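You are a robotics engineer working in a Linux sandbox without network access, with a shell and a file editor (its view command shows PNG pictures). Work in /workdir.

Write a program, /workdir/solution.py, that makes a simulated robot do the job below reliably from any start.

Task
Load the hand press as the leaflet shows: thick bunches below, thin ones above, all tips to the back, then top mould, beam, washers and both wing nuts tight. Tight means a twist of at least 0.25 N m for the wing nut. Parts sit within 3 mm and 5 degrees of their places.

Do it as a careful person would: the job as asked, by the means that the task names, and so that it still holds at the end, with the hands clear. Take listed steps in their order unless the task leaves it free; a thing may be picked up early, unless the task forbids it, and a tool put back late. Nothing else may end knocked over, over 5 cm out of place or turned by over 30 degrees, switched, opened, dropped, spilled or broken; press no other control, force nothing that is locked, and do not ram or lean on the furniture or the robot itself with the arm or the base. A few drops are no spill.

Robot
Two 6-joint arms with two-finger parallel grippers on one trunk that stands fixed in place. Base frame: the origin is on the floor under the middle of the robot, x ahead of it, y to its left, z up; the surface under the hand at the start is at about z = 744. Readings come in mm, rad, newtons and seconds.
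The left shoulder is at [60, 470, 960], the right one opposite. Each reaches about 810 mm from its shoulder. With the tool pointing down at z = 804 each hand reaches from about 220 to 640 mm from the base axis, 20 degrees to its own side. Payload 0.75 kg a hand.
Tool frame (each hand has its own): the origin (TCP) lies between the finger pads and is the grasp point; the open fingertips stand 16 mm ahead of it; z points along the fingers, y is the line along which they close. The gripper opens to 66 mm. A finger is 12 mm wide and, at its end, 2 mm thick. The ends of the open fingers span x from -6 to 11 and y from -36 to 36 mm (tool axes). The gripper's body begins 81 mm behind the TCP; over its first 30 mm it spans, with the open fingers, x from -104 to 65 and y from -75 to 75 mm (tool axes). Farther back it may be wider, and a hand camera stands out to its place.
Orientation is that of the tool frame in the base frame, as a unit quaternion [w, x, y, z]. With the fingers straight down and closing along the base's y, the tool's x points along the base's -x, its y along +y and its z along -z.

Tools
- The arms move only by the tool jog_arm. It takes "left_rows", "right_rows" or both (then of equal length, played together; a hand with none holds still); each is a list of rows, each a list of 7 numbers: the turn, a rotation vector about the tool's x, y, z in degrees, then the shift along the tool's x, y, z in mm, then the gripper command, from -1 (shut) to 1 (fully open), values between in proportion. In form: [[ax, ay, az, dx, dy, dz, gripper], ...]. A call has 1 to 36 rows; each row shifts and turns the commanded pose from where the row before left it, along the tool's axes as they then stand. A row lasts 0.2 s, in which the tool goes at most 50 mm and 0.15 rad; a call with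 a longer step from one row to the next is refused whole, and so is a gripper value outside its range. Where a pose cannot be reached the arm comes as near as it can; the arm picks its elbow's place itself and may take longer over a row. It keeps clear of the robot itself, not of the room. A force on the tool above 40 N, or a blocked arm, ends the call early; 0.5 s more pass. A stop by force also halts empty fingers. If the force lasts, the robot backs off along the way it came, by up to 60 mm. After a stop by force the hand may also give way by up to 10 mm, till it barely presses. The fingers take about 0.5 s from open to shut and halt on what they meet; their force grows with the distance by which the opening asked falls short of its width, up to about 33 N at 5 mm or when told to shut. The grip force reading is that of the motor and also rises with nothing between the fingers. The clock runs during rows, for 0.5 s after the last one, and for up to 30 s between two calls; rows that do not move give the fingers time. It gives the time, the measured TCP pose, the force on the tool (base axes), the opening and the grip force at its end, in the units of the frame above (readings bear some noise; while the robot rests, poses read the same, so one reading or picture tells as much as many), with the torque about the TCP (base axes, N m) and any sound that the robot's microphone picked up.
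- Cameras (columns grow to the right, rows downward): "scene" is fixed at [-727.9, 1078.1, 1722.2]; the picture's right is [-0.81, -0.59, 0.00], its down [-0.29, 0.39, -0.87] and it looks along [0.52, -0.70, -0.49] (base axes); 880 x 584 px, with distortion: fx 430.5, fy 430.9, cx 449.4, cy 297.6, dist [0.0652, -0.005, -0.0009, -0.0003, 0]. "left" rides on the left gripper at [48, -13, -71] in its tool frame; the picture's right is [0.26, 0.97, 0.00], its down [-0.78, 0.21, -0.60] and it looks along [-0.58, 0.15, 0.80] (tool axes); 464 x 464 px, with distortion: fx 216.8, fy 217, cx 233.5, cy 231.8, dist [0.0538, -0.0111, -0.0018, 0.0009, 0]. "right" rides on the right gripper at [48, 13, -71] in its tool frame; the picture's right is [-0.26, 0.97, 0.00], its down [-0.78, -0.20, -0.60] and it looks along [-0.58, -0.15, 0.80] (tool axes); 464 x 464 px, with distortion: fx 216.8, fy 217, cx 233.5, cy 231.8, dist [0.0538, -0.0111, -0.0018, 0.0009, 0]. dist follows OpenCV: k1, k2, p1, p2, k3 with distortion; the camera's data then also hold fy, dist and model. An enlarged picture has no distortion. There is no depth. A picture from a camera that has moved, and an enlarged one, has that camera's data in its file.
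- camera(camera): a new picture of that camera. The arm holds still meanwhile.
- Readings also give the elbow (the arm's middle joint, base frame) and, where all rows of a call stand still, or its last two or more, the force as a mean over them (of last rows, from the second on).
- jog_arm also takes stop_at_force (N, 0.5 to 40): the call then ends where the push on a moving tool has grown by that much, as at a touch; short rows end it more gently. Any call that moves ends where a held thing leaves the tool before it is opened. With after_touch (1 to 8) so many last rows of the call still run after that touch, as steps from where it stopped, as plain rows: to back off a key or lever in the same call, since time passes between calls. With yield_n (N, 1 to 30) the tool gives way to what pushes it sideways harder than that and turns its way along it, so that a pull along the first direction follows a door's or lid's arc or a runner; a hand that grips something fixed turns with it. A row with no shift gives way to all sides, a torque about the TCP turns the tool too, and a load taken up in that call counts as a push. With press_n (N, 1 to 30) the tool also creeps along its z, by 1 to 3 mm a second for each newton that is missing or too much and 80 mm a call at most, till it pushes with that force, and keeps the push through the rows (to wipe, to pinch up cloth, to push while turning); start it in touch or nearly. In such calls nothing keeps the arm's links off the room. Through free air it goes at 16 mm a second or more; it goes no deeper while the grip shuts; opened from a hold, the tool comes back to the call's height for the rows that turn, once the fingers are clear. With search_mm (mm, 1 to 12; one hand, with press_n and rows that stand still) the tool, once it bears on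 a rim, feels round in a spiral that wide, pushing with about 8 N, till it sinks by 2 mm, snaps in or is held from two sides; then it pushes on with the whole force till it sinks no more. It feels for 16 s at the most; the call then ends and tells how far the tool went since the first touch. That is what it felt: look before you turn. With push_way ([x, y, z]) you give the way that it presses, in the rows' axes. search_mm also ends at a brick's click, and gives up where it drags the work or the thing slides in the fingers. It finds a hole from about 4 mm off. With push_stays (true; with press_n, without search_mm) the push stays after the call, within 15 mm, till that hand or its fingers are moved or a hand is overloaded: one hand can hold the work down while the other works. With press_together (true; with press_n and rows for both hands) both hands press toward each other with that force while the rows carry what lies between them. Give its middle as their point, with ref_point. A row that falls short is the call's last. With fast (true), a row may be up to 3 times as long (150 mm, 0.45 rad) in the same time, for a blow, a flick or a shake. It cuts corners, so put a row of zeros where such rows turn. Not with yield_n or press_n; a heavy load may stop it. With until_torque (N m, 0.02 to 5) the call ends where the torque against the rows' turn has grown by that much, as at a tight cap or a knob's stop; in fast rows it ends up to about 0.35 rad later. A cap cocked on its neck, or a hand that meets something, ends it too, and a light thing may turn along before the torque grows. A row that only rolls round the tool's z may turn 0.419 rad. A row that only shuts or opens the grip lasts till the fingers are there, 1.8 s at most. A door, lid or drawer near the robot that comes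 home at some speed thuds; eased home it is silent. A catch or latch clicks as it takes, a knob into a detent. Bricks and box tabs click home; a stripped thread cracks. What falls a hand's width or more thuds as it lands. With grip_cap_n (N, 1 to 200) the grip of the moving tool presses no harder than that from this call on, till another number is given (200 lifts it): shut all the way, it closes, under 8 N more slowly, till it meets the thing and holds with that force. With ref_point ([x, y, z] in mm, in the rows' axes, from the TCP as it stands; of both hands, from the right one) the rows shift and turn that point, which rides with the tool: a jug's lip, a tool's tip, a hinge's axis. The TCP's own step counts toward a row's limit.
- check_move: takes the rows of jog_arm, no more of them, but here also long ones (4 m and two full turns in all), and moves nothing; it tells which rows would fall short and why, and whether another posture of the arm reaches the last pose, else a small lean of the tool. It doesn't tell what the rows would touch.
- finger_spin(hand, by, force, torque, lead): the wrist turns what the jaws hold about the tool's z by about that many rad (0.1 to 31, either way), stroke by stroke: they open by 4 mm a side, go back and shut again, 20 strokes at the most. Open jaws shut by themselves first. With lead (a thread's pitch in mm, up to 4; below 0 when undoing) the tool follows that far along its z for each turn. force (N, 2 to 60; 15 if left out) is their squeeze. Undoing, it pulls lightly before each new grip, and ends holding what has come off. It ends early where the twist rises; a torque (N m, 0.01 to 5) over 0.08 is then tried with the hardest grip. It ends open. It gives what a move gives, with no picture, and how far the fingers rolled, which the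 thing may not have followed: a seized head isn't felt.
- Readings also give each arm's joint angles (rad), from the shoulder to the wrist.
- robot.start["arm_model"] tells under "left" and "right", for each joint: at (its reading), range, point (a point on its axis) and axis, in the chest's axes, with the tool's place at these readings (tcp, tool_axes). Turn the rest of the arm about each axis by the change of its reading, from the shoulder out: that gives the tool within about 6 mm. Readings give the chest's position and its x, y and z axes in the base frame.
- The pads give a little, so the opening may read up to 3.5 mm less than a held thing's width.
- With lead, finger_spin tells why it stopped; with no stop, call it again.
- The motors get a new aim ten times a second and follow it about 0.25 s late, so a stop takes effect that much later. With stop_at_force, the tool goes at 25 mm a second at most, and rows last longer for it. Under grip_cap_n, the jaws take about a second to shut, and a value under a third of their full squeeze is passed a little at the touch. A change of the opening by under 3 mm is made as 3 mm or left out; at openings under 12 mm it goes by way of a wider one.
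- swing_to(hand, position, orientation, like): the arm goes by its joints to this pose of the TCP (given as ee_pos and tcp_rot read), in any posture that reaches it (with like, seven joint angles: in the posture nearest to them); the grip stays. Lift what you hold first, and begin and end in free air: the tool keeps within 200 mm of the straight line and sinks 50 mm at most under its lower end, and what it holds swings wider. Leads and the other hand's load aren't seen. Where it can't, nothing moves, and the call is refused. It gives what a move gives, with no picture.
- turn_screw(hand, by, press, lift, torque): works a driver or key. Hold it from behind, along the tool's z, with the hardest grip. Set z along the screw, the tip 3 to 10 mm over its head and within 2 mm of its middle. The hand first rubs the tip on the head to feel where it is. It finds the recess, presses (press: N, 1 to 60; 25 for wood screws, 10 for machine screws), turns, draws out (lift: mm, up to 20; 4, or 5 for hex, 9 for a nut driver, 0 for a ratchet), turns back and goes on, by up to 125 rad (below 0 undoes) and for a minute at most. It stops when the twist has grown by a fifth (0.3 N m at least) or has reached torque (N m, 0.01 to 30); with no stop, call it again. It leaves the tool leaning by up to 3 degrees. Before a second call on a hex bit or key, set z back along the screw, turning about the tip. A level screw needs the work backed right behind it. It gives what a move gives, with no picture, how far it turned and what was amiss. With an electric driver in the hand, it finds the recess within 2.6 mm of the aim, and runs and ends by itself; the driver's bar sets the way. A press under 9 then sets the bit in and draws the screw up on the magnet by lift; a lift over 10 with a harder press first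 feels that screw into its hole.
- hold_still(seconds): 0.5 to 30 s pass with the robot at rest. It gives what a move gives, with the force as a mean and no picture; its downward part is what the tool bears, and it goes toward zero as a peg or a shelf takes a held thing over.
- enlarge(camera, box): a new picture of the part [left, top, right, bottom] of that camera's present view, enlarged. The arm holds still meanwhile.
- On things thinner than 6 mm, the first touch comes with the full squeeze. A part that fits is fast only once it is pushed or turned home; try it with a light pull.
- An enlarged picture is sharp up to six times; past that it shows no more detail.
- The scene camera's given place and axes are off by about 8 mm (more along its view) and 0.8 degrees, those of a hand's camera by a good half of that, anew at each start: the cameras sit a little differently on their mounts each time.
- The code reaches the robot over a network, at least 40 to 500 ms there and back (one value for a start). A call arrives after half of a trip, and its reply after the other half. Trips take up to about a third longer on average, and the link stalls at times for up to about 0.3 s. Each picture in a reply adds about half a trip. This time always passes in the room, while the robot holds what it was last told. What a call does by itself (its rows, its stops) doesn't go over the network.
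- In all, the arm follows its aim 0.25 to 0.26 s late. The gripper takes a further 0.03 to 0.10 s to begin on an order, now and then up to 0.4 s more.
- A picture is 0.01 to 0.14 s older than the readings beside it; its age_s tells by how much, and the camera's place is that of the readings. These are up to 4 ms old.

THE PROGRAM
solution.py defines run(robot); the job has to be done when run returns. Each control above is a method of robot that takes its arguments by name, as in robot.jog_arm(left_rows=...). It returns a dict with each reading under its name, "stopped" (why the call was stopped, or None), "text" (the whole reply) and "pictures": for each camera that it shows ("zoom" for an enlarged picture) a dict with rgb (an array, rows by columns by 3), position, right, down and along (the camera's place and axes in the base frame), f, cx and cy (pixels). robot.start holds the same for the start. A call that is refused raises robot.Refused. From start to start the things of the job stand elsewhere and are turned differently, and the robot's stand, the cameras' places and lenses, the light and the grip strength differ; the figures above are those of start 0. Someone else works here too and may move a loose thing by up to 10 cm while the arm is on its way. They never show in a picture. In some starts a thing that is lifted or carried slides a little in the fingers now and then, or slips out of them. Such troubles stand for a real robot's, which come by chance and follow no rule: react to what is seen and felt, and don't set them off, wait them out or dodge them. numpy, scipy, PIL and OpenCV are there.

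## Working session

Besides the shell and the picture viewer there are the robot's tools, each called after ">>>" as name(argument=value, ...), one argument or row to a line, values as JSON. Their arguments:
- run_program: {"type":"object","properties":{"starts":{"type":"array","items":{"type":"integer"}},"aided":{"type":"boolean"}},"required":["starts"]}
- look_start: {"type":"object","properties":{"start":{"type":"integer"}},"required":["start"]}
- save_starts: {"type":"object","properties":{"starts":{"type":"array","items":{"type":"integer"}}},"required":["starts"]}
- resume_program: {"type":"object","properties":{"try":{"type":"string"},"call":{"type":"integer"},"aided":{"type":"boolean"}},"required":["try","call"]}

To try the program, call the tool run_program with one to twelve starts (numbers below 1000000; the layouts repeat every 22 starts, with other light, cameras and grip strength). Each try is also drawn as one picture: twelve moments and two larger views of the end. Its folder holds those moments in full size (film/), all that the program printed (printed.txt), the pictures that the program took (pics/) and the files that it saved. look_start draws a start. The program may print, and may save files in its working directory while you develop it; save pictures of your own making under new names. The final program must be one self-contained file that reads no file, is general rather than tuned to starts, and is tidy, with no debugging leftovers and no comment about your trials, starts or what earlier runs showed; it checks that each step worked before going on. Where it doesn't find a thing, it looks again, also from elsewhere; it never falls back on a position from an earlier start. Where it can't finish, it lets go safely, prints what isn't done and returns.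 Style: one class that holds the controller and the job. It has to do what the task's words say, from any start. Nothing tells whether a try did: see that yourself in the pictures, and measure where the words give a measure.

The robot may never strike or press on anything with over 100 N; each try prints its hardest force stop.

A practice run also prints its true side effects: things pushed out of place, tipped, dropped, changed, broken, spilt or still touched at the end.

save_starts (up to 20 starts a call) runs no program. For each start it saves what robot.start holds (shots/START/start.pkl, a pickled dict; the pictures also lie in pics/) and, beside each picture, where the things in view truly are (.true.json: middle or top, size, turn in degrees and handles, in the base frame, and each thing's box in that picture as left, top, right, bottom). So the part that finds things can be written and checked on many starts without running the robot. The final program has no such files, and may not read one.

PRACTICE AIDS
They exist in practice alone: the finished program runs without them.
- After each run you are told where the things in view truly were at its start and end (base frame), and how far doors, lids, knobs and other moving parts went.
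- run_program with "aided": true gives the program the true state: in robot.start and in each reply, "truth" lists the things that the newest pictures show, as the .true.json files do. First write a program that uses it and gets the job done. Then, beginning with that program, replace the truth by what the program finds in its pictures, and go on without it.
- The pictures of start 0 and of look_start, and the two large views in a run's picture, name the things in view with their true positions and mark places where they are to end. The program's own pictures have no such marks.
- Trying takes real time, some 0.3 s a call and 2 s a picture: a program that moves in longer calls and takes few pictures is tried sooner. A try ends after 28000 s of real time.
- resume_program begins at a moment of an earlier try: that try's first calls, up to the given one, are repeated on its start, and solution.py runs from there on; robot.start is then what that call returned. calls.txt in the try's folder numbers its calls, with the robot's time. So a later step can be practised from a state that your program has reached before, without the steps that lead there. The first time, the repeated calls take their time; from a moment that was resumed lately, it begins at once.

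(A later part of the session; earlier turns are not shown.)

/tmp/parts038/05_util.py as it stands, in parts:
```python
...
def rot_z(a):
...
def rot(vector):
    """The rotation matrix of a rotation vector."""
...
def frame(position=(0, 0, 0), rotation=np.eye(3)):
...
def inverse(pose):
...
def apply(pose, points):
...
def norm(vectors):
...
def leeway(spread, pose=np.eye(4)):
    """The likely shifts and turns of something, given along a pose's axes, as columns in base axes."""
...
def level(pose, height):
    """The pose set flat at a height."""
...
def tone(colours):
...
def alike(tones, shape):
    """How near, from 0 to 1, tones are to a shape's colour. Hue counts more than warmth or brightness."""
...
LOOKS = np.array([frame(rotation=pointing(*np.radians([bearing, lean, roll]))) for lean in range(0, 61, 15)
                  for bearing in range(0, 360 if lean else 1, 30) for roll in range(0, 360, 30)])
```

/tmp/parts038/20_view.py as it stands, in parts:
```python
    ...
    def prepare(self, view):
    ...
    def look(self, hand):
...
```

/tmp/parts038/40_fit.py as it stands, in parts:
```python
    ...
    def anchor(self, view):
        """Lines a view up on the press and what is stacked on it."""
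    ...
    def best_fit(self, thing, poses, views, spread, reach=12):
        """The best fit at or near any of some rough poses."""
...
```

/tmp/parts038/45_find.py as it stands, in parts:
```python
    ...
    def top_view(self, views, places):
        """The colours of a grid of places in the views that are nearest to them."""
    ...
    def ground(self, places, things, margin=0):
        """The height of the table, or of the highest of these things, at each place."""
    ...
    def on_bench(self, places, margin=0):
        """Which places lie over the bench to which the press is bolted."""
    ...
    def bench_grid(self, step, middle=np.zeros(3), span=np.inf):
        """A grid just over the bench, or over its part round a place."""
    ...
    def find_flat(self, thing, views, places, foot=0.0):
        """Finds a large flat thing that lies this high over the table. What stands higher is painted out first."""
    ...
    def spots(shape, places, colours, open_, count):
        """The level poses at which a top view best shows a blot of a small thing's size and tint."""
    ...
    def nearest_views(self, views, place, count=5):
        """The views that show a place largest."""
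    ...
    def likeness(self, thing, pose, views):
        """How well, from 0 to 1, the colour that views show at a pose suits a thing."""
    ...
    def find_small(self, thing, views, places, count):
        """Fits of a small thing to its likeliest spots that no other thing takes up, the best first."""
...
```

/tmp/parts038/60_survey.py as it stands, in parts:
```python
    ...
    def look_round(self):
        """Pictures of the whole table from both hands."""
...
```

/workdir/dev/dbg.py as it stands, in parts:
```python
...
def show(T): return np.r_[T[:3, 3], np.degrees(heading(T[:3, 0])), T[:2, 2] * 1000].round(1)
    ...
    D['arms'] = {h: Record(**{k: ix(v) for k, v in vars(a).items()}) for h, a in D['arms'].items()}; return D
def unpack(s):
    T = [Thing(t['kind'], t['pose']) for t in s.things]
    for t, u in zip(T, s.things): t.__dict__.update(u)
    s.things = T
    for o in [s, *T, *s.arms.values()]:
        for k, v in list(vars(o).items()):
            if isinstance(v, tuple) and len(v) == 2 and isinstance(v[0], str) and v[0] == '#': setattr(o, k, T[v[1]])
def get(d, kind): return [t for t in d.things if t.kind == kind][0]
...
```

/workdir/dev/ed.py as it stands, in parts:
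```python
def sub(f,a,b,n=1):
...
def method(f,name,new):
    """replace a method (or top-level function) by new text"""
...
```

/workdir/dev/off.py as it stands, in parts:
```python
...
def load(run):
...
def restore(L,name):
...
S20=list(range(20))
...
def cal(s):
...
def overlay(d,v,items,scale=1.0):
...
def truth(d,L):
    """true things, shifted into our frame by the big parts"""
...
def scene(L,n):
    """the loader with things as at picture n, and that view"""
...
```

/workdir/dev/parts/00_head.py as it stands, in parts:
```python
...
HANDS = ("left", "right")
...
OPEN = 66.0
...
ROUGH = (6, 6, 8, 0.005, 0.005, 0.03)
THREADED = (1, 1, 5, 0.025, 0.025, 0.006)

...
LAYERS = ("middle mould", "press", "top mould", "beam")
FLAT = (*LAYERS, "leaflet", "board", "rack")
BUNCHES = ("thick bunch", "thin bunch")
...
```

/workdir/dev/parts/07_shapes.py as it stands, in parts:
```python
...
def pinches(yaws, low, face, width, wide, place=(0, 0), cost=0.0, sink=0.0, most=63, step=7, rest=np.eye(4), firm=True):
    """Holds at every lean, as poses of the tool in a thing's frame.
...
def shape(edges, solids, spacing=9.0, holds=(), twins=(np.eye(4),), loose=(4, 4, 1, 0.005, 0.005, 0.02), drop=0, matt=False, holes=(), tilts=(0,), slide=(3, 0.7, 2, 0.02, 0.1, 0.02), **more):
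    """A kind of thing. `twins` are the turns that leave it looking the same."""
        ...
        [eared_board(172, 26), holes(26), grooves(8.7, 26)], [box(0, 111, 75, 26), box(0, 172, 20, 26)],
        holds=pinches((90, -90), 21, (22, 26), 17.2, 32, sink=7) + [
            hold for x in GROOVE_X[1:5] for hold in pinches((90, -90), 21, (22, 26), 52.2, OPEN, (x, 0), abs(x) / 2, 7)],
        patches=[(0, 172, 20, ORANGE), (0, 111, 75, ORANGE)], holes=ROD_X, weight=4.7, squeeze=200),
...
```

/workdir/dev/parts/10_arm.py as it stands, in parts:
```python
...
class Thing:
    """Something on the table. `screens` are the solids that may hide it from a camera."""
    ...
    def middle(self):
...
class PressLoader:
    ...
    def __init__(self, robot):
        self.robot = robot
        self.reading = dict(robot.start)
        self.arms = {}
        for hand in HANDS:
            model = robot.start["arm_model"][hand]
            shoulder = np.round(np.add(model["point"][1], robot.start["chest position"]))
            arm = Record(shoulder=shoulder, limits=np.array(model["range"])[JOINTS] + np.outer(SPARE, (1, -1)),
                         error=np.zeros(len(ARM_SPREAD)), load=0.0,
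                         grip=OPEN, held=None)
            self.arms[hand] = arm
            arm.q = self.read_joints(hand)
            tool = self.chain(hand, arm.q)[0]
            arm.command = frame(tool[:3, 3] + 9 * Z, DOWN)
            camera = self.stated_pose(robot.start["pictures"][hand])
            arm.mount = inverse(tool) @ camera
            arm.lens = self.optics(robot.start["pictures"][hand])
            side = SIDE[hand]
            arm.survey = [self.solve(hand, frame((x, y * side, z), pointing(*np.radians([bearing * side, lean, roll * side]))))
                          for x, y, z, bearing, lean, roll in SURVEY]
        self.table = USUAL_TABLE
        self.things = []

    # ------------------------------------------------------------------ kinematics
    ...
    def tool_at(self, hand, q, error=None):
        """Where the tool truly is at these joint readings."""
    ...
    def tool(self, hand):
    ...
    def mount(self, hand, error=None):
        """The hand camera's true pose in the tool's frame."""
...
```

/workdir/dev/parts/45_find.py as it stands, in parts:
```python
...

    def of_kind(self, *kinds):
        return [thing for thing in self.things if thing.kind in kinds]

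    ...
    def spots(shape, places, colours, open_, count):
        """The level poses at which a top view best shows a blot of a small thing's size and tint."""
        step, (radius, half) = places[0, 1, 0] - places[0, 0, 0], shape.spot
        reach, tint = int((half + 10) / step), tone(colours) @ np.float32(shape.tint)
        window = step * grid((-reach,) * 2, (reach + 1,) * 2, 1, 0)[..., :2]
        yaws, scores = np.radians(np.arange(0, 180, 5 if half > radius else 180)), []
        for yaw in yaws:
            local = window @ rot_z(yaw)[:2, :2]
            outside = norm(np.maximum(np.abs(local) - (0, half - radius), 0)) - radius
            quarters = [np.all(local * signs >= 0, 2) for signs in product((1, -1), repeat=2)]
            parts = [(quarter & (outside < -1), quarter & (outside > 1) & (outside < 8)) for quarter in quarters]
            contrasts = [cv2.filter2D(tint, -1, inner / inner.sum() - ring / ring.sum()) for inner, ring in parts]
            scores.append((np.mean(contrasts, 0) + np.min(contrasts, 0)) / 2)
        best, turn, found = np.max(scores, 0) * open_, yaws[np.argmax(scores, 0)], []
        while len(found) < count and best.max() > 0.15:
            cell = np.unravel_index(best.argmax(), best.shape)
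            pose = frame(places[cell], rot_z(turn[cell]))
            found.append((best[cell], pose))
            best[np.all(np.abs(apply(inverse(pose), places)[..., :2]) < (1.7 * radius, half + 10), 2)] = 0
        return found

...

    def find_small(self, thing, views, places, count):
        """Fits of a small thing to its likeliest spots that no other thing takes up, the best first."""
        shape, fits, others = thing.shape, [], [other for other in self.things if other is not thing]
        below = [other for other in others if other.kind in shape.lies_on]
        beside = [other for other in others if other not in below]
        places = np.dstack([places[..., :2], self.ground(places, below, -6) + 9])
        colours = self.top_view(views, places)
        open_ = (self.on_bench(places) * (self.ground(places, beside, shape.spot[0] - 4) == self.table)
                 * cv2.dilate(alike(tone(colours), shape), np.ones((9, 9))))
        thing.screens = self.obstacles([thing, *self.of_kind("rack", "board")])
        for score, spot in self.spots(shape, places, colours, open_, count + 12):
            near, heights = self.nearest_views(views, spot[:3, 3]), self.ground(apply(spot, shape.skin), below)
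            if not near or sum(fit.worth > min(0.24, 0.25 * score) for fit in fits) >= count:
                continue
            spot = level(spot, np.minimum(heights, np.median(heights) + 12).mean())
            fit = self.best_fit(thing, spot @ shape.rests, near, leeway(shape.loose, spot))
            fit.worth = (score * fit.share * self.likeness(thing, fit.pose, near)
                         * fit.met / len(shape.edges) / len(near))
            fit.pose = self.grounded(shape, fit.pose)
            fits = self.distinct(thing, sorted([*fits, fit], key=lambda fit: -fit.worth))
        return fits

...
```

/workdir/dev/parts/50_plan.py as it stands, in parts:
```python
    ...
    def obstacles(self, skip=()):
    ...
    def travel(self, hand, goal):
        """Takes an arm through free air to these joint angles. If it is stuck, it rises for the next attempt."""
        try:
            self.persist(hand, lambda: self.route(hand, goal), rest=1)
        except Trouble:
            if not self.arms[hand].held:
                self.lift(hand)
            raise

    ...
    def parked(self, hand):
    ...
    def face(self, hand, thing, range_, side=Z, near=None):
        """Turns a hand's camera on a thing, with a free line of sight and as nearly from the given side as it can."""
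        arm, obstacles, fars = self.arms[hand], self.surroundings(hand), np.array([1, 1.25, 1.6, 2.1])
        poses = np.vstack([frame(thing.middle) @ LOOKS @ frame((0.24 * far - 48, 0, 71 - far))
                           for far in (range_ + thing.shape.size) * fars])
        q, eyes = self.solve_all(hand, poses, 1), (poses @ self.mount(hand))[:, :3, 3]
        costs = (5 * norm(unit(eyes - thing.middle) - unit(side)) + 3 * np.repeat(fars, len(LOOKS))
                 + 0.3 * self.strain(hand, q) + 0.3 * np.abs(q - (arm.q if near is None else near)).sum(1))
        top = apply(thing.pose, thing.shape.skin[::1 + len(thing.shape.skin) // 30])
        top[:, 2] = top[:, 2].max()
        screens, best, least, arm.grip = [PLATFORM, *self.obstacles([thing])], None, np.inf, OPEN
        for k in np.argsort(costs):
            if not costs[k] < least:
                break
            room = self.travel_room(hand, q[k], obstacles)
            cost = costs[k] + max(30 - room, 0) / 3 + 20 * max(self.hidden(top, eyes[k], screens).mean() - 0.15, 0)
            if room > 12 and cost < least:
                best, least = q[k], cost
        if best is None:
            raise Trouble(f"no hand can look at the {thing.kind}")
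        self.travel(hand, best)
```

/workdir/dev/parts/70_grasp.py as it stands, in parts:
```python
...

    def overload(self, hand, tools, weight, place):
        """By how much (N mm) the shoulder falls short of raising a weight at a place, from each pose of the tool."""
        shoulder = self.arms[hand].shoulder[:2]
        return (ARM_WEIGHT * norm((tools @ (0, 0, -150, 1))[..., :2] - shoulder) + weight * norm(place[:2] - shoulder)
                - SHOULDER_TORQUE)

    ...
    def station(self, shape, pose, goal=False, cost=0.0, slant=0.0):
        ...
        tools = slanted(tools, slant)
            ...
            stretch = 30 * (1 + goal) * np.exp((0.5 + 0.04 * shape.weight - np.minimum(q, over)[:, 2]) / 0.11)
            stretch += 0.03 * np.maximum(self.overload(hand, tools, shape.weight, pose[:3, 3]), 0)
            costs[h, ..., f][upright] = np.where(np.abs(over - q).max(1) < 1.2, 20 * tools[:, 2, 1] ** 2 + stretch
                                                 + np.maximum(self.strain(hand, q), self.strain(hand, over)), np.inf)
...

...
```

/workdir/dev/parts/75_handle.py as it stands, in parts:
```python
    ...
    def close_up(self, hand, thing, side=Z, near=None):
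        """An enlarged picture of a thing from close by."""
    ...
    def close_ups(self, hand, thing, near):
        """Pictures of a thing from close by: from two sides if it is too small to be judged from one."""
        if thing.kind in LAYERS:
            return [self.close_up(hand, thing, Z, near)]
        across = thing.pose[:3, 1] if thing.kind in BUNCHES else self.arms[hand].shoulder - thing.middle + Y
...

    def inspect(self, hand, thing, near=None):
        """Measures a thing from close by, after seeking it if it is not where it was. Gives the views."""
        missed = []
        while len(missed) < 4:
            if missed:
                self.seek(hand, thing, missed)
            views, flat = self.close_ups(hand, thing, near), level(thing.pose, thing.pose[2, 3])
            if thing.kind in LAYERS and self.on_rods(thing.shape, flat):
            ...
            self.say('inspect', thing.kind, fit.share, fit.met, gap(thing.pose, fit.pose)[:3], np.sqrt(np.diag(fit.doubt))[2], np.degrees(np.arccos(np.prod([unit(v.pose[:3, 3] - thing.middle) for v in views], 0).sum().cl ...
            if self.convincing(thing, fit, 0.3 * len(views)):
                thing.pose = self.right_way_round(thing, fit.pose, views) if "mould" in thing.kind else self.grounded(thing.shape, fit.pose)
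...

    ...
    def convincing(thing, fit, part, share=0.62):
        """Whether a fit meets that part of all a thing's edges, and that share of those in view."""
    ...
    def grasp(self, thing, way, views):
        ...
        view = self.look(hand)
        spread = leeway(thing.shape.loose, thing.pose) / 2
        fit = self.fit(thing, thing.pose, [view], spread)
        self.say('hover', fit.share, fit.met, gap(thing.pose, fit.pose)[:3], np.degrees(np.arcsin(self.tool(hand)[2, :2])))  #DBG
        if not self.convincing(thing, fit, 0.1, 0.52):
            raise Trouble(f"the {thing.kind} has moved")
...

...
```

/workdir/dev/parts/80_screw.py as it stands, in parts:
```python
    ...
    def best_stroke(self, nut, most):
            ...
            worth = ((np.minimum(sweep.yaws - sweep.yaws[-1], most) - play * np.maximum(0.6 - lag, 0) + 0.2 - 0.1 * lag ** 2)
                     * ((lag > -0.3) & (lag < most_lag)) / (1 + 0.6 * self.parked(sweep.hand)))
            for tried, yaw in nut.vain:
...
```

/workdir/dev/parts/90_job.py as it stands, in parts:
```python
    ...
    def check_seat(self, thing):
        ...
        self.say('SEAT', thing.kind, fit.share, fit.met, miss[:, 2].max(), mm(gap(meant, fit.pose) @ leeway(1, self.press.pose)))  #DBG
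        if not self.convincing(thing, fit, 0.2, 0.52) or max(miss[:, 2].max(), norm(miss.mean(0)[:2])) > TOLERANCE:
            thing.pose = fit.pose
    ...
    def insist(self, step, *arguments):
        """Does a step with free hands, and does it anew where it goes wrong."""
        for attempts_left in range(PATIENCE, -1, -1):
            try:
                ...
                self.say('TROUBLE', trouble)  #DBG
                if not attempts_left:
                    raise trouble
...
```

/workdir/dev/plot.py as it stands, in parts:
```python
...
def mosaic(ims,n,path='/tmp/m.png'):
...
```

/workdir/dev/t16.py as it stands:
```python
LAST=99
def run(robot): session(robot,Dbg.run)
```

```bash
cd /workdir/dev && cat > e.py <<'E'
from ed import *
sub('00','THREADED = ','ASKEW = (5, 5, 5, 0.06, 0.06, 0.03)\nTHREADED = ')
sub('07',"pinches((90, -90), 21, (22, 26), 17.2, 32, sink=7)","pinches((90, -90), 18, (19, 23), 17.2, 32, sink=10)")
sub('07',"pinches((90, -90), 21, (22, 26), 52.2, OPEN, (x, 0), abs(x) / 2, 7)","pinches((90, -90), 18, (19, 23), 52.2, OPEN, (x, 0), abs(x) / 2, 10)")
sub('10',"        self.things = []\n","        self.things, self.mishaps = [], []\n")
sub('45','''    def of_kind(''','''    def resting(self, thing, pose, below):
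        """The pose in which a thing comes to lie on the things below it."""
        flat, points = level(pose, self.table), thing.shape.skin
        rises = self.ground(apply(flat, points), below) - self.table - points[:, 2]
        faces = ConvexHull([*np.c_[points[:, :2], rises], -100 * Z]).equations
        face = max(faces[faces[:, 2] > 0.3], key=lambda face: face[3] / face[2])
        return flat @ frame(-face[3] / face[2] * Z, rot(np.cross(Z, face[:3]) * (1, thing.kind in LAYERS, 0)))

    def of_kind(''')
sub('45','def find_small(self, thing, views, places, count):','def find_small(self, thing, views, places, count, overhang=-6):')
sub('45','self.ground(places, below, -6)','self.ground(places, below, overhang)')
sub('45','''            fit = self.best_fit(thing, spot @ shape.rests, near, leeway(shape.loose, spot))
''','''            guesses = list(spot @ shape.rests)
            if overhang > 0 and thing.kind in BUNCHES:
                guesses = [self.resting(thing, guess @ frame(along * Y), below) for guess in guesses for along in (-15, 0, 15)]
            fit = self.best_fit(thing, guesses, near, leeway(shape.loose, spot))
''')
sub('50','''        except Trouble:
            if not self.arms[hand].held:''','''        except Trouble:
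            self.mishaps.append(self.tool_at(hand, goal))
            if not self.arms[hand].held:''')
sub('50','''+ 3 * np.repeat(fars, len(LOOKS))
''','''+ 3 * np.repeat(fars, len(LOOKS)) + self.ill_fated(poses) / 4
''')
sub('70','''    def overload(''','''    def ill_fated(self, tools):
        """A cost for poses of the tool that are like those at which this step has gone wrong."""
        return sum(12 * np.exp(-np.sum(((tools - tool) * (2, 2, 2, 1 / 70)) ** 2, (-2, -1))) for tool in self.mishaps)

    def overload(''')
sub('70','''pose[:3, 3]), 0)
''','''pose[:3, 3]), 0) + self.ill_fated(tools)
''')
method('75','refit','''
    def looseness(self, thing):
        """How far a thing may be from the pose that it is taken to have."""
        askew = thing.kind in LAYERS and thing.pose[2, 3] > self.table + 3
        return leeway(ASKEW if askew else thing.shape.loose, thing.pose)

    def refit(self, thing, views, poses=None, spread=None):
        """The fit of a thing at or near the pose that it is taken to have.

        An empty groove has a bunch's outline, so a bunch's colour counts too.
        """
        for view in views:
            self.anchor(view)
        thing.screens = self.obstacles([thing, *self.of_kind("rack", "board")])
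        fit = self.best_fit(thing, [thing.pose] if poses is None else poses, views,
                            self.looseness(thing) if spread is None else spread)
        if thing.kind in BUNCHES:
            fit.share -= 0.6 * max(0.5 - self.likeness(thing, fit.pose, views), 0)
        return fit
''')
sub('75','''        if thing.kind in LAYERS:
            return [self.close_up(hand, thing, Z, near)]''','''        if thing.kind in LAYERS and thing.pose[2, 2] > 0.999:
            return [self.close_up(hand, thing, Z, near)]''')
sub('75','from two sides if it is too small to be judged from one','from two sides unless it is large and lies flat')
sub('75','''        missed = []
        while len(missed) < 4:
            if missed:
                self.seek(hand, thing, missed)
''','''        missed, views = [], []
        while len(missed) < 4:
            if missed:
                self.seek(hand, thing, missed, views)
''')
sub('75','self.convincing(thing, fit, 0.3 * len(views)):','self.convincing(thing, fit, 0.27 * len(views), 0.5 if missed and thing.kind in BUNCHES else 0.62):')
method('75','seek','''
    def seek(self, hand, thing, missed, views):
        """Looks for a thing, first round where it was and then all over, but not where it has been missed."""
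        if len(missed) == 1:
            self.face(hand, thing, 230)
            views, span = [*views, self.look(hand)], 170 + thing.shape.size
        else:
            views, span = views + self.look_round(), np.inf
        if thing.kind in FLAT:
            others, places = [other for other in self.things if other is not thing], self.bench_grid(5, thing.middle, span)
            stack = self.ground(self.press.middle[None], [other for other in self.of_kind(*LAYERS) if other.done])[0]
            fits = [self.find_flat(thing, views, places + 12 * Z, foot) for foot in (0, 20, stack - self.table)]
            for pose in [self.resting(thing, fit.pose, below) for fit in fits for below in (others, set(others) - {self.press})]:
                fits.append(self.best_fit(thing, [pose], self.nearest_views(views, pose[:3, 3]), 1.5 * leeway(ASKEW), 20))
            thing.pose = max(fits, key=lambda fit: self.fit(thing, fit.pose, views, leeway(ROUGH) / 9, [1]).merit).pose
            return
        fits = [fit for overhang in (-6, 40)
                for fit in self.find_small(thing, views, self.bench_grid(2, thing.middle, span), 1, overhang)
                if fit.worth > 0.08 and all(norm(fit.pose[:3, 3] - place) > 10 for place in missed[1:])]
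        if fits:
            thing.pose = max(fits, key=lambda fit: fit.worth).pose
''')
sub('75','spread = leeway(thing.shape.loose, thing.pose) / 2','spread = self.looseness(thing) / 2')
sub('75','self.convincing(thing, fit, 0.1, 0.52)','self.convincing(thing, fit, 0.1, 0.45)')
sub('90','self.convincing(thing, fit, 0.2, 0.52)','self.convincing(thing, fit, 0.2, 0.5)')
sub('90','''        for attempts_left in''','''        self.mishaps = []
        for attempts_left in''')
sub('90','''                if not attempts_left:''','''                self.mishaps += [self.tool(hand) for hand in HANDS]
                if not attempts_left:''')
sub('80','/ (1 + 0.6 * self.parked(sweep.hand)))','/ (1 + 0.6 * self.parked(sweep.hand) + self.ill_fated(frame(nut.pose[:3, 3]) @ sweep.poses) / 6))')
sub('off.py',"def unpack(s):\n","def unpack(s):\n    s.mishaps=[]\n")
sub('dbg.py',"def unpack(s):\n","def unpack(s):\n    s.mishaps=[]\n")
E
python3 e.py; cat > s1.py <<'E'
"""s1.py run n_first n_last nmissed : replays a seek with the logged views lo..hi"""
from off import *
run=sys.argv[1]; lo,hi=map(int,sys.argv[2:4]); L=load(run); V=[v for v in L['views'] if lo<=v.n<=hi]; d,_=scene(L,V[0].n); V=[d.prepare(v) for v in V]
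k,p=[(k,p) for n,k,p in L['fits'] if V[0].n in n][0]; th=min(d.of_kind(k),key=lambda t:norm(t.pose[:3,3]-p[:3,3])); print([v.n for v in V][:5],k,show(th.pose).round())
th.screens=d.obstacles([th,*d.of_kind('rack','board')]); d.face=lambda *a:0; d.look=lambda h:V[-1]; d.look_round=lambda:V[-1:]; t0=time.time()
d.seek('left',th,[th.pose[:3,3]]+[np.zeros(3)]*(len(V)>4),V[:-1]); print(show(th.pose).round(),'%.0fs'%(time.time()-t0))
off=truth(d,L)[0]['centre']-L['start']['truth'][0]['centre']
print(sorted({(int(norm((t['centre']+off-th.middle)[:2])),*map(int,t['centre']+off),t['yaw'],t.get('tilt')) for e in L['log'] if lo<=e['n']<=hi for t in e['r'].get('truth',[]) if k in t['name']})[:1],th.middle)
N=d.nearest_views(V,th.middle,3); print([round(d.fit(th,th.pose,[v],d.looseness(th)).share,2) for v in N]); mosaic([overlay(d,v,[(th,th.pose)],400/len(v.rgb)) for v in N],3)
E
./py s1.py 038_start16 68 75; ./py s1.py 038_start3 458 464; ./py s1.py 038_start1 308 313;  ./py s1.py 038_start1 327 333
```

```text
[71, 73, 75] thick bunch [ 505.   78.  780.  -87.    9. -175.]
[ 454.   55.  780.  -89. -167.  -14.] 2s
[(1, 455, 55, 780, 1.0, 9)] [454.15  54.68 780.07]
[np.float64(0.84), np.float64(0.94), np.float64(0.84)]
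[460, 462, 464] thin bunch [ 939.  544.  755. -101.   33.   -3.]
[705. 598. 760.  79.  76.  -1.] 1s
[(536, 650, 64, 807, -13.0, 3)] [704.81 598.43 760.24]
[np.float64(0.57)]
[311, 313] middle mould [ 395. -109.  791. -133.  289.  195.]
[ 328. -155.  748. -144.    1.   87.] 3s
[(73, 313, -225, 760, -144.0, 5)] [ 327.57 -153.42  761.43]
[np.float64(0.95), np.float64(0.96)]
[331, 333] middle mould [ 446.  -23.  744. -106. -101.   70.]
[ 432.  -33.  761. -106. -310.   89.] 3s
[(38, 449, -63, 768, -105.0, 19)] [427.59 -31.47 772.87]
[np.float64(0.96), np.float64(0.99)]
```

```bash
cd /workdir/dev && ./lr 038_start3 456 800 | grep -E "inspect|TROUBLE|plan|MARK" | cut -c1-90 | head -40; cat > s2.py <<'E'
from off import *
L=load('038_start3'); d=restore(L,'0')
print([t.middle.round().tolist() for t in d.of_kind('thin bunch')]); print([t['centre'].round().tolist() for t in truth(d,L) if 'thin' in t['name']])
print([(n[-1],p[:3,3].round().tolist()) for n,k,p in L['fits'] if 456<n[0]<800])
E
./py s2.py
```

```text
[456] MARK 12
[462] inspect thin bunch 0.51 62 [16.36 2.48 -5.76] 0.63 41.17
[468] inspect thin bunch 0.5 58 [-14.93 4.94 -9.66] 0.74 34.53
[505] inspect thin bunch 0.38 51 [17.3 -2.12 -7.67] 0.76 32.81
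[542] inspect thin bunch 0.45 53 [-15.55 3.19 -8.63] 0.76 32.98
[542] TROUBLE the thin bunch is nowhere to be seen
[547] inspect thin bunch 0.46 57 [-13.49 2.92 -8.65] 0.75 33.87
[553] inspect thin bunch 0.28 39 [4.25 -1.89 0.51] 1.48 23.81
[589] inspect thin bunch 0.34 39 [-14.52 7.83 3.68] 0.53 42.18
[627] inspect thin bunch 0.44 54 [16.49 -3.41 -9.84] 0.63 46.27
[627] TROUBLE the thin bunch is nowhere to be seen
[632] inspect thin bunch 0.44 49 [16.01 -1.33 4.14] 0.64 46.37
[638] inspect thin bunch 0.32 35 [15.89 -2.12 5.01] 0.68 42.69
[674] inspect thin bunch 0.34 39 [-14.48 8.35 2.89] 0.52 46.12
[712] inspect thin bunch 0.39 51 [21.82 -2.45 -7.18] 0.77 32.25
[712] TROUBLE the thin bunch is nowhere to be seen
[718] inspect thin bunch 0.35 43 [20.66 -0.44 3.29] 0.53 49.58
[725] inspect thin bunch 0.33 37 [-13.42 12.78 0.14] 0.71 49.39
[761] inspect thin bunch 0.49 56 [-15.15 4.55 -8.2] 0.78 28.96
[799] inspect thin bunch 0.88 106 [1.02 -0.42 -0.23] 1.14 18.45
[799] plan right 69.96 True [0 -31.01 12.6] [186 -340.2 754.8 172.9 22.8 -8]
[[531.0, -193.0, 756.0], [323.0, -259.0, 763.0], [312.0, -330.0, 763.0], [224.0, -182.0, 756.0], [332.0, -188.0, 763.0], [939.0, 544.0, 755.0]]
[[337.0, -190.0, 762.0], [229.0, -185.0, 754.0], [327.0, -261.0, 762.0], [535.0, -193.0, 754.0], [317.0, -332.0, 762.0], [192.0, -344.0, 754.0]]
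[(462, [955.0, 547.0, 749.0]), (468, [947.0, 543.0, 752.0]), (505, [784.0, 582.0, 748.0]), (542, [921.0, 549.0, 746.0]), (547, [923.0, 549.0, 746.0]), (553, [1015.0, 523.0, 758.0]), (589, [829.0, 573.0, 758.0]), (627, [932.0, 547.0, 745.0]), (632, [932.0, 549.0, 759.0]), (638, [932.0, 548.0, 760.0]), (674, [829.0, 573.0, 758.0]), (712, [801.0, 578.0, 749.0]), (718, [800.0, 580.0, 759.0]), (725, [544.0, 647.0, 759.0]), (761, [915.0, 551.0, 747.0]), (799, [186.0, -340.0, 755.0])]
```

```bash
cd /workdir/dev && cat > s2.py <<'E'
from off import *
L=load('038_start3'); d=restore(L,'0'); V=[d.prepare(v) for v in L['views'] if 470<v.n<503]; print(len(V))
print(apply(inverse(d.press.pose),[[939,544,755],[784,582,748],[544,647,759],[186,-340,755]]).round().tolist())
P=d.bench_grid(2); C=d.top_view(V,P); C[~d.on_bench(P)&d.on_bench(P,-2)]=(0,255,255)
th=d.of_kind('thin bunch')[-1]
for t in d.of_kind('thin bunch')[:-1]: d.things.remove(t)
for f in d.find_small(th,V,P,4): print(f.pose[:3,3].round(),round(f.worth,2),round(f.share,2),f.met)
cv2.imwrite('/tmp/m.png',C.transpose(1,0,2)[::-1,::-1,::-1].clip(0,255).astype(np.uint8))
E
./py s2.py
```

```text
20
[[-617.0, 238.0, 8.0], [-619.0, 78.0, 1.0], [-628.0, -170.0, 12.0], [415.0, -295.0, 8.0]]
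[ 185. -340.  755.] 0.2 0.79 76
[768. 584. 756.] 0.17 0.68 81
[918. 549. 755.] 0.14 0.65 74
[839. 577. 755.] 0.13 0.52 28
[529. 643. 755.] 0.06 0.53 121
```

View /tmp/m.png

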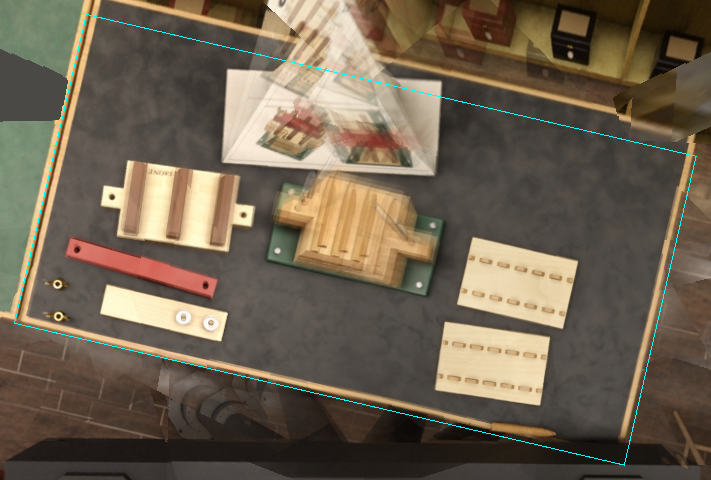

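```bash
cd /workdir/dev && cat > e.py <<'E'
from ed import *
sub('45','''            scores.append((np.mean(contrasts, 0) + np.min(contrasts, 0)) / 2)
''','''            score = np.maximum(np.mean(contrasts, 0) + np.min(contrasts, 0), 0) / 2
            along = np.round(rot_z(yaw)[1::-1, 1] * 2 * half / step).astype(int)
            beyond = np.roll(score, along, (0, 1)) + np.roll(score, -along, (0, 1))
            scores.append(score - 0.4 * beyond * (half > 4 * radius))
''')
sub('45','''a blot of a small thing's size and tint."""''','''a blot of a small thing's size and tint.

        A long blot that goes on beyond the thing's ends counts less.
        """''')
sub('75','self.convincing(thing, fit, 0.27 * len(views), 0.5 if missed and thing.kind in BUNCHES else 0.62):','self.convincing(thing, fit, 0.27 * len(views)):')
sub('75','''            fit.share -= 0.6 * max(0.5 - self.likeness(thing, fit.pose, views), 0)
''','''            faint = self.ground(fit.pose[None, :3, 3], [self.middle])[0] > self.table
            fit.share += 0.13 * faint - 0.6 * max(0.5 - self.likeness(thing, fit.pose, views), 0)
''')
sub('75',"An empty groove has a bunch's outline, so a bunch's colour counts too.","A bunch's outline is faint on the middle mould and like that of an empty groove, so its colour counts too.")
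E
python3 e.py; ./py s2.py; ls *.py | tr '\n' ' '; grep -l take_stock *.py
```

```text
20
[[-617.0, 238.0, 8.0], [-619.0, 78.0, 1.0], [-628.0, -170.0, 12.0], [415.0, -295.0, 8.0]]
[872. 557. 756.] 0.21 0.67 46
[ 185. -340.  755.] 0.2 0.79 76
[802. 575. 756.] 0.17 0.72 76
[939. 545. 755.] 0.11 0.64 75
[1009.  528.  755.] 0.08 0.66 68
[519. 644. 755.] 0.05 0.55 125
a1.py a2.py a3.py a4.py a5.py a6.py a7.py a8.py a9.py b1.py b2.py b3.py b4.py base0.py build.py c1.py c10.py c11.py c12.py c13.py c14.py c15.py c16.py c17.py c18.py c19.py c2.py c20.py c21.py c22.py c3.py c4.py c5.py c6.py c7.py c8.py c9.py dbg.py dry.py e.py e1.py e2.py e3.py ed.py f1.py fl.py h1.py h2.py k1.py k2.py k3.py kin0.py m1.py m2.py m3.py m4.py m5.py meas.py off.py ov.py p1.py p2.py p3.py p4.py p5.py p6.py p7.py plot.py prof.py r1.py r2.py s1.py s2.py sfm.py t1.py t10.py t11.py t12.py t13.py t14.py t15.py t16.py t17.py t18.py t19.py t2.py t3.py t4.py t5.py t6.py t7.py t8.py t9.py v1.py vw.py w1.py w2.py wt.py c1.py
prof.py
t14.py
t3.py
t6.py
t7.py
t8.py
```

```bash
cd /workdir/dev && cat >> s2.py <<'E'
for s,p in d.spots(th.shape,P,C,d.on_bench(P)*cv2.dilate(alike(tone(C),th.shape),np.ones((9,9))),8): print(round(s,2),show(p)[[0,1,3]].round(),[round(float(d.likeness(th,p@frame(a*Y),d.nearest_views(V,p[:3,3]))),2) for a in (-110,0,110)],len(d.nearest_views(V,p[:3,3])))
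E
./py s2.py | tail -8; cat c1.py
```

```text
0.66 [ 186. -341.  175.] [0.16, 0.86, 0.01] 2
0.62 [886. 557.  70.] [0.36, 0.94, 0.77] 1
0.61 [796. 579.  85.] [0.6, 0.92, 0.16] 2
0.52 [1014.  525.   80.] [0.57, 0.7, 0.65] 2
0.48 [482. 649.  75.] [0.54, 0.59, 0.11] 4
0.47 [ 194. -267.  170.] [0.19, 0.59, 0.52] 4
0.43 [570. 631.  80.] [0.74, 0.69, 0.55] 3
0.42 [ 676. -657.   80.] [0.74, 0.69, 0.42] 3
from off import *
from multiprocessing import Pool
cv2.setNumThreads(1)
def one(s):
    L=survey(s); d=fresh(L['start']); V=[d.prepare(v) for v in L['views']]; t=time.time()
    d.take_stock(V); d.top.pose=d.right_way_round(d.top,d.top.pose,V)
    print(s,len(d.things),'%.2f'%min(d.fit(th,th.pose,V,leeway(ROUGH),(1,)).share for th in d.things[:4]),'%.0fs'%(time.time()-t),end=' | ',flush=True)
    for v in V: del v.light
    pickle.dump((V,pack({k:v for k,v in vars(d).items() if k not in ('robot','reading')})),open(f'/tmp/cal{s}.pkl','wb'))
with Pool(2) as p: p.map(one,list(map(int,sys.argv[1:])) or S20,1)
```

```bash
cd /workdir/dev && cat > e.py <<'E'
from ed import *
sub('45','''            fit.worth = (score * fit.share * self.likeness(thing, fit.pose, near)
                         * fit.met / len(shape.edges) / len(near))
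''','''            own, *beyond = (self.likeness(thing, fit.pose @ frame(along * Y), near) for along in (0, -125, 125))
            fit.worth = (score * fit.share * fit.met / len(shape.edges) / len(near)
                         * (own - 0.4 * sum(beyond) * (thing.kind in BUNCHES) * ~self.on_bench(spot[:3, 3], 45)))
''')
sub('45',"scores.append(score - 0.4 * beyond * (half > 4 * radius))","scores.append(score - ROLL * beyond * (half > 4 * radius))")
E
python3 e.py; cat > s3.py <<'E'
from off import *
import off
off.ROLL=float(sys.argv[1])
from multiprocessing import Pool
cv2.setNumThreads(1)
def one(s):
    if isinstance(s,int): d,V,L=cal(s)
    else: L=load(s); d=restore(L,'0'); V=[d.prepare(v) for v in L['views'][:20]]; [setattr(v,'pose',d.tool_at(v.hand,v.q)@d.mount(v.hand)) for v in V]
    T=truth(d,L); d.things=d.of_kind(*FLAT); o=str(s)[-2:]
    for k in ('thin bunch','thick bunch'):
        F=d.find_small(Thing(k,None),V,d.bench_grid(2.5),6); P=np.array([t['centre'] for t in T if k in t['name']])
        ok=[norm((P-f.pose[:3,3])[:,:2]).min()<20 for f in F]; d.things+=[Thing(k,f.pose) for f in F[:6]]
        o+=' %s%.2f/%.2f'%('' if sum(ok[:6])==6 else 'X%d/%d:'%(sum(ok[:6]),len(P)),min(f.worth for f,g in zip(F,ok) if g),max([0]+[f.worth for f,g in zip(F,ok) if not g]))
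    print(o,end=' | ',flush=True)
with Pool(2) as p: p.map(one,['038_start3','035_start3','033_start3']+S20,1)
E
./py s3.py 0; echo; ./py s3.py 0.4
```

```text
t3 0.19/0.03 0.28/0.00 | t3 0.12/0.05 0.28/0.00 | 0 0.21/0.00 0.22/0.00 | 1 0.33/0.00 0.13/0.00 | 2 0.37/0.00 0.23/0.00 | 3 0.21/0.00 0.28/0.00 | 4 0.24/0.00 0.32/0.00 | 5 0.40/0.00 0.24/0.00 | 6 0.34/0.00 0.26/0.00 | 7 0.35/0.00 0.38/0.00 | 8 0.32/0.00 0.37/0.00 | 9 0.41/0.00 0.29/0.00 | 10 X5/6:0.44/0.24 0.34/0.00 | 11 0.45/0.00 0.19/0.00 | 12 0.40/0.00 0.30/0.00 | 13 0.44/0.00 0.19/0.00 | 14 0.37/0.00 0.20/0.00 | 15 0.47/0.00 0.24/0.00 | 17 0.39/0.00 0.22/0.00 | 16 0.26/0.00 0.24/0.00 | 18 0.40/0.00 0.31/0.00 | 19 0.42/0.00 0.33/0.00 | 
t3 0.19/0.00 0.28/0.00 | t3 0.12/0.05 0.28/0.00 | 1 0.33/0.00 0.13/0.00 | 0 0.21/0.00 0.21/0.00 | 2 0.37/0.00 0.23/0.00 | 3 0.21/0.00 0.28/0.00 | 4 0.24/0.00 0.32/0.00 | 5 0.40/0.00 0.23/0.00 | 6 0.34/0.00 0.26/0.00 | 7 0.35/0.00 0.36/0.00 | 8 0.29/0.00 0.35/0.00 | 9 0.41/0.00 0.29/0.00 | 10 X5/6:0.44/0.24 0.34/0.00 | 11 0.45/0.00 0.19/0.00 | 12 0.40/0.00 0.32/0.00 | 13 0.44/0.00 0.19/0.00 | 14 0.37/0.00 0.20/0.00 | 15 0.47/0.00 0.24/0.00 | 16 0.25/0.00 0.24/0.00 | 17 0.39/0.00 0.22/0.00 | 18 0.40/0.00 0.31/0.00 | 19 0.42/0.00 0.33/0.00 | multiprocessing.pool.RemoteTraceback: 
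"""
Traceback (most recent call last):
  File "/workdir/dev/s3.py", line 8, in one
    else: L=load(s); d=restore(L,'0'); V=[d.prepare(v) for v in L['views'][:20]]; [setattr(v,'pose',d.tool_at(v.hand,v.q)@d.mount(v.hand)) for v in V]
                       ~~~~~~~^^^^^^^
  File "/workdir/dev/off.py", line 13, in restore
    d=PressLoader.__new__(PressLoader); d.__dict__.update(pickle.loads(L['marks'][name])); unpack(d); return d
                                                                       ~~~~~~~~~~^^^^^^
KeyError: '0'
"""

The above exception was the direct cause of the following exception:

Traceback (most recent call last):
  File "/workdir/dev/s3.py", line 15, in <module>
    with Pool(2) as p: p.map(one,['038_start3','035_start3','033_start3']+S20,1)
                       ~~~~~^^^^^^^^^^^^^^^^^^^^^^^^^^^^^^^^^^^^^^^^^^^^^^^^^^^^
KeyError: '0'
multiprocessing.pool.RemoteTraceback: 
"""
Traceback (most recent call last):
  File "/workdir/dev/s3.py", line 8, in one
    else: L=load(s); d=restore(L,'0'); V=[d.prepare(v) for v in L['views'][:20]]; [setattr(v,'pose',d.tool_at(v.hand,v.q)@d.mount(v.hand)) for v in V]
                       ~~~~~~~^^^^^^^
  File "/workdir/dev/off.py", line 13, in restore
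    d=PressLoader.__new__(PressLoader); d.__dict__.update(pickle.loads(L['marks'][name])); unpack(d); return d
                                                                       ~~~~~~~~~~^^^^^^
KeyError: '0'
"""

The above exception was the direct cause of the following exception:

Traceback (most recent call last):
  File "/workdir/dev/s3.py", line 15, in <module>
    with Pool(2) as p: p.map(one,['038_start3','035_start3','033_start3']+S20,1)
                       ~~~~~^^^^^^^^^^^^^^^^^^^^^^^^^^^^^^^^^^^^^^^^^^^^^^^^^^^^
KeyError: '0'
```

```bash
cd /workdir/dev && cat > e.py <<'E'
from ed import *
sub('45','''            score = np.maximum(np.mean(contrasts, 0) + np.min(contrasts, 0), 0) / 2
            along = np.round(rot_z(yaw)[1::-1, 1] * 2 * half / step).astype(int)
            beyond = np.roll(score, along, (0, 1)) + np.roll(score, -along, (0, 1))
            scores.append(score - ROLL * beyond * (half > 4 * radius))
''','''            scores.append((np.mean(contrasts, 0) + np.min(contrasts, 0)) / 2)
''')
sub('45','''a blot of a small thing's size and tint.

        A long blot that goes on beyond the thing's ends counts less.
        """''','''a blot of a small thing's size and tint."""''')
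sub('45','''takes up, the best first."""''','''takes up, the best first.

        The bench's rim looks like a bunch, but for going on beyond its ends.
        """''')
E
python3 e.py; python3 build.py t16.py; ./py s1.py 038_start16 68 75 | tail -1; K="top mould,middle mould" ./py p1.py 8 17
```

```text
[np.float64(0.84), np.float64(0.94), np.float64(0.84)]
17 | | 26l(-235,32) | | 37l(35,9) | | | 0s
 8 | | 107r(-68,107) | | 178l(56,-46)r(23,0)r(-244,87) | | | 2s
```

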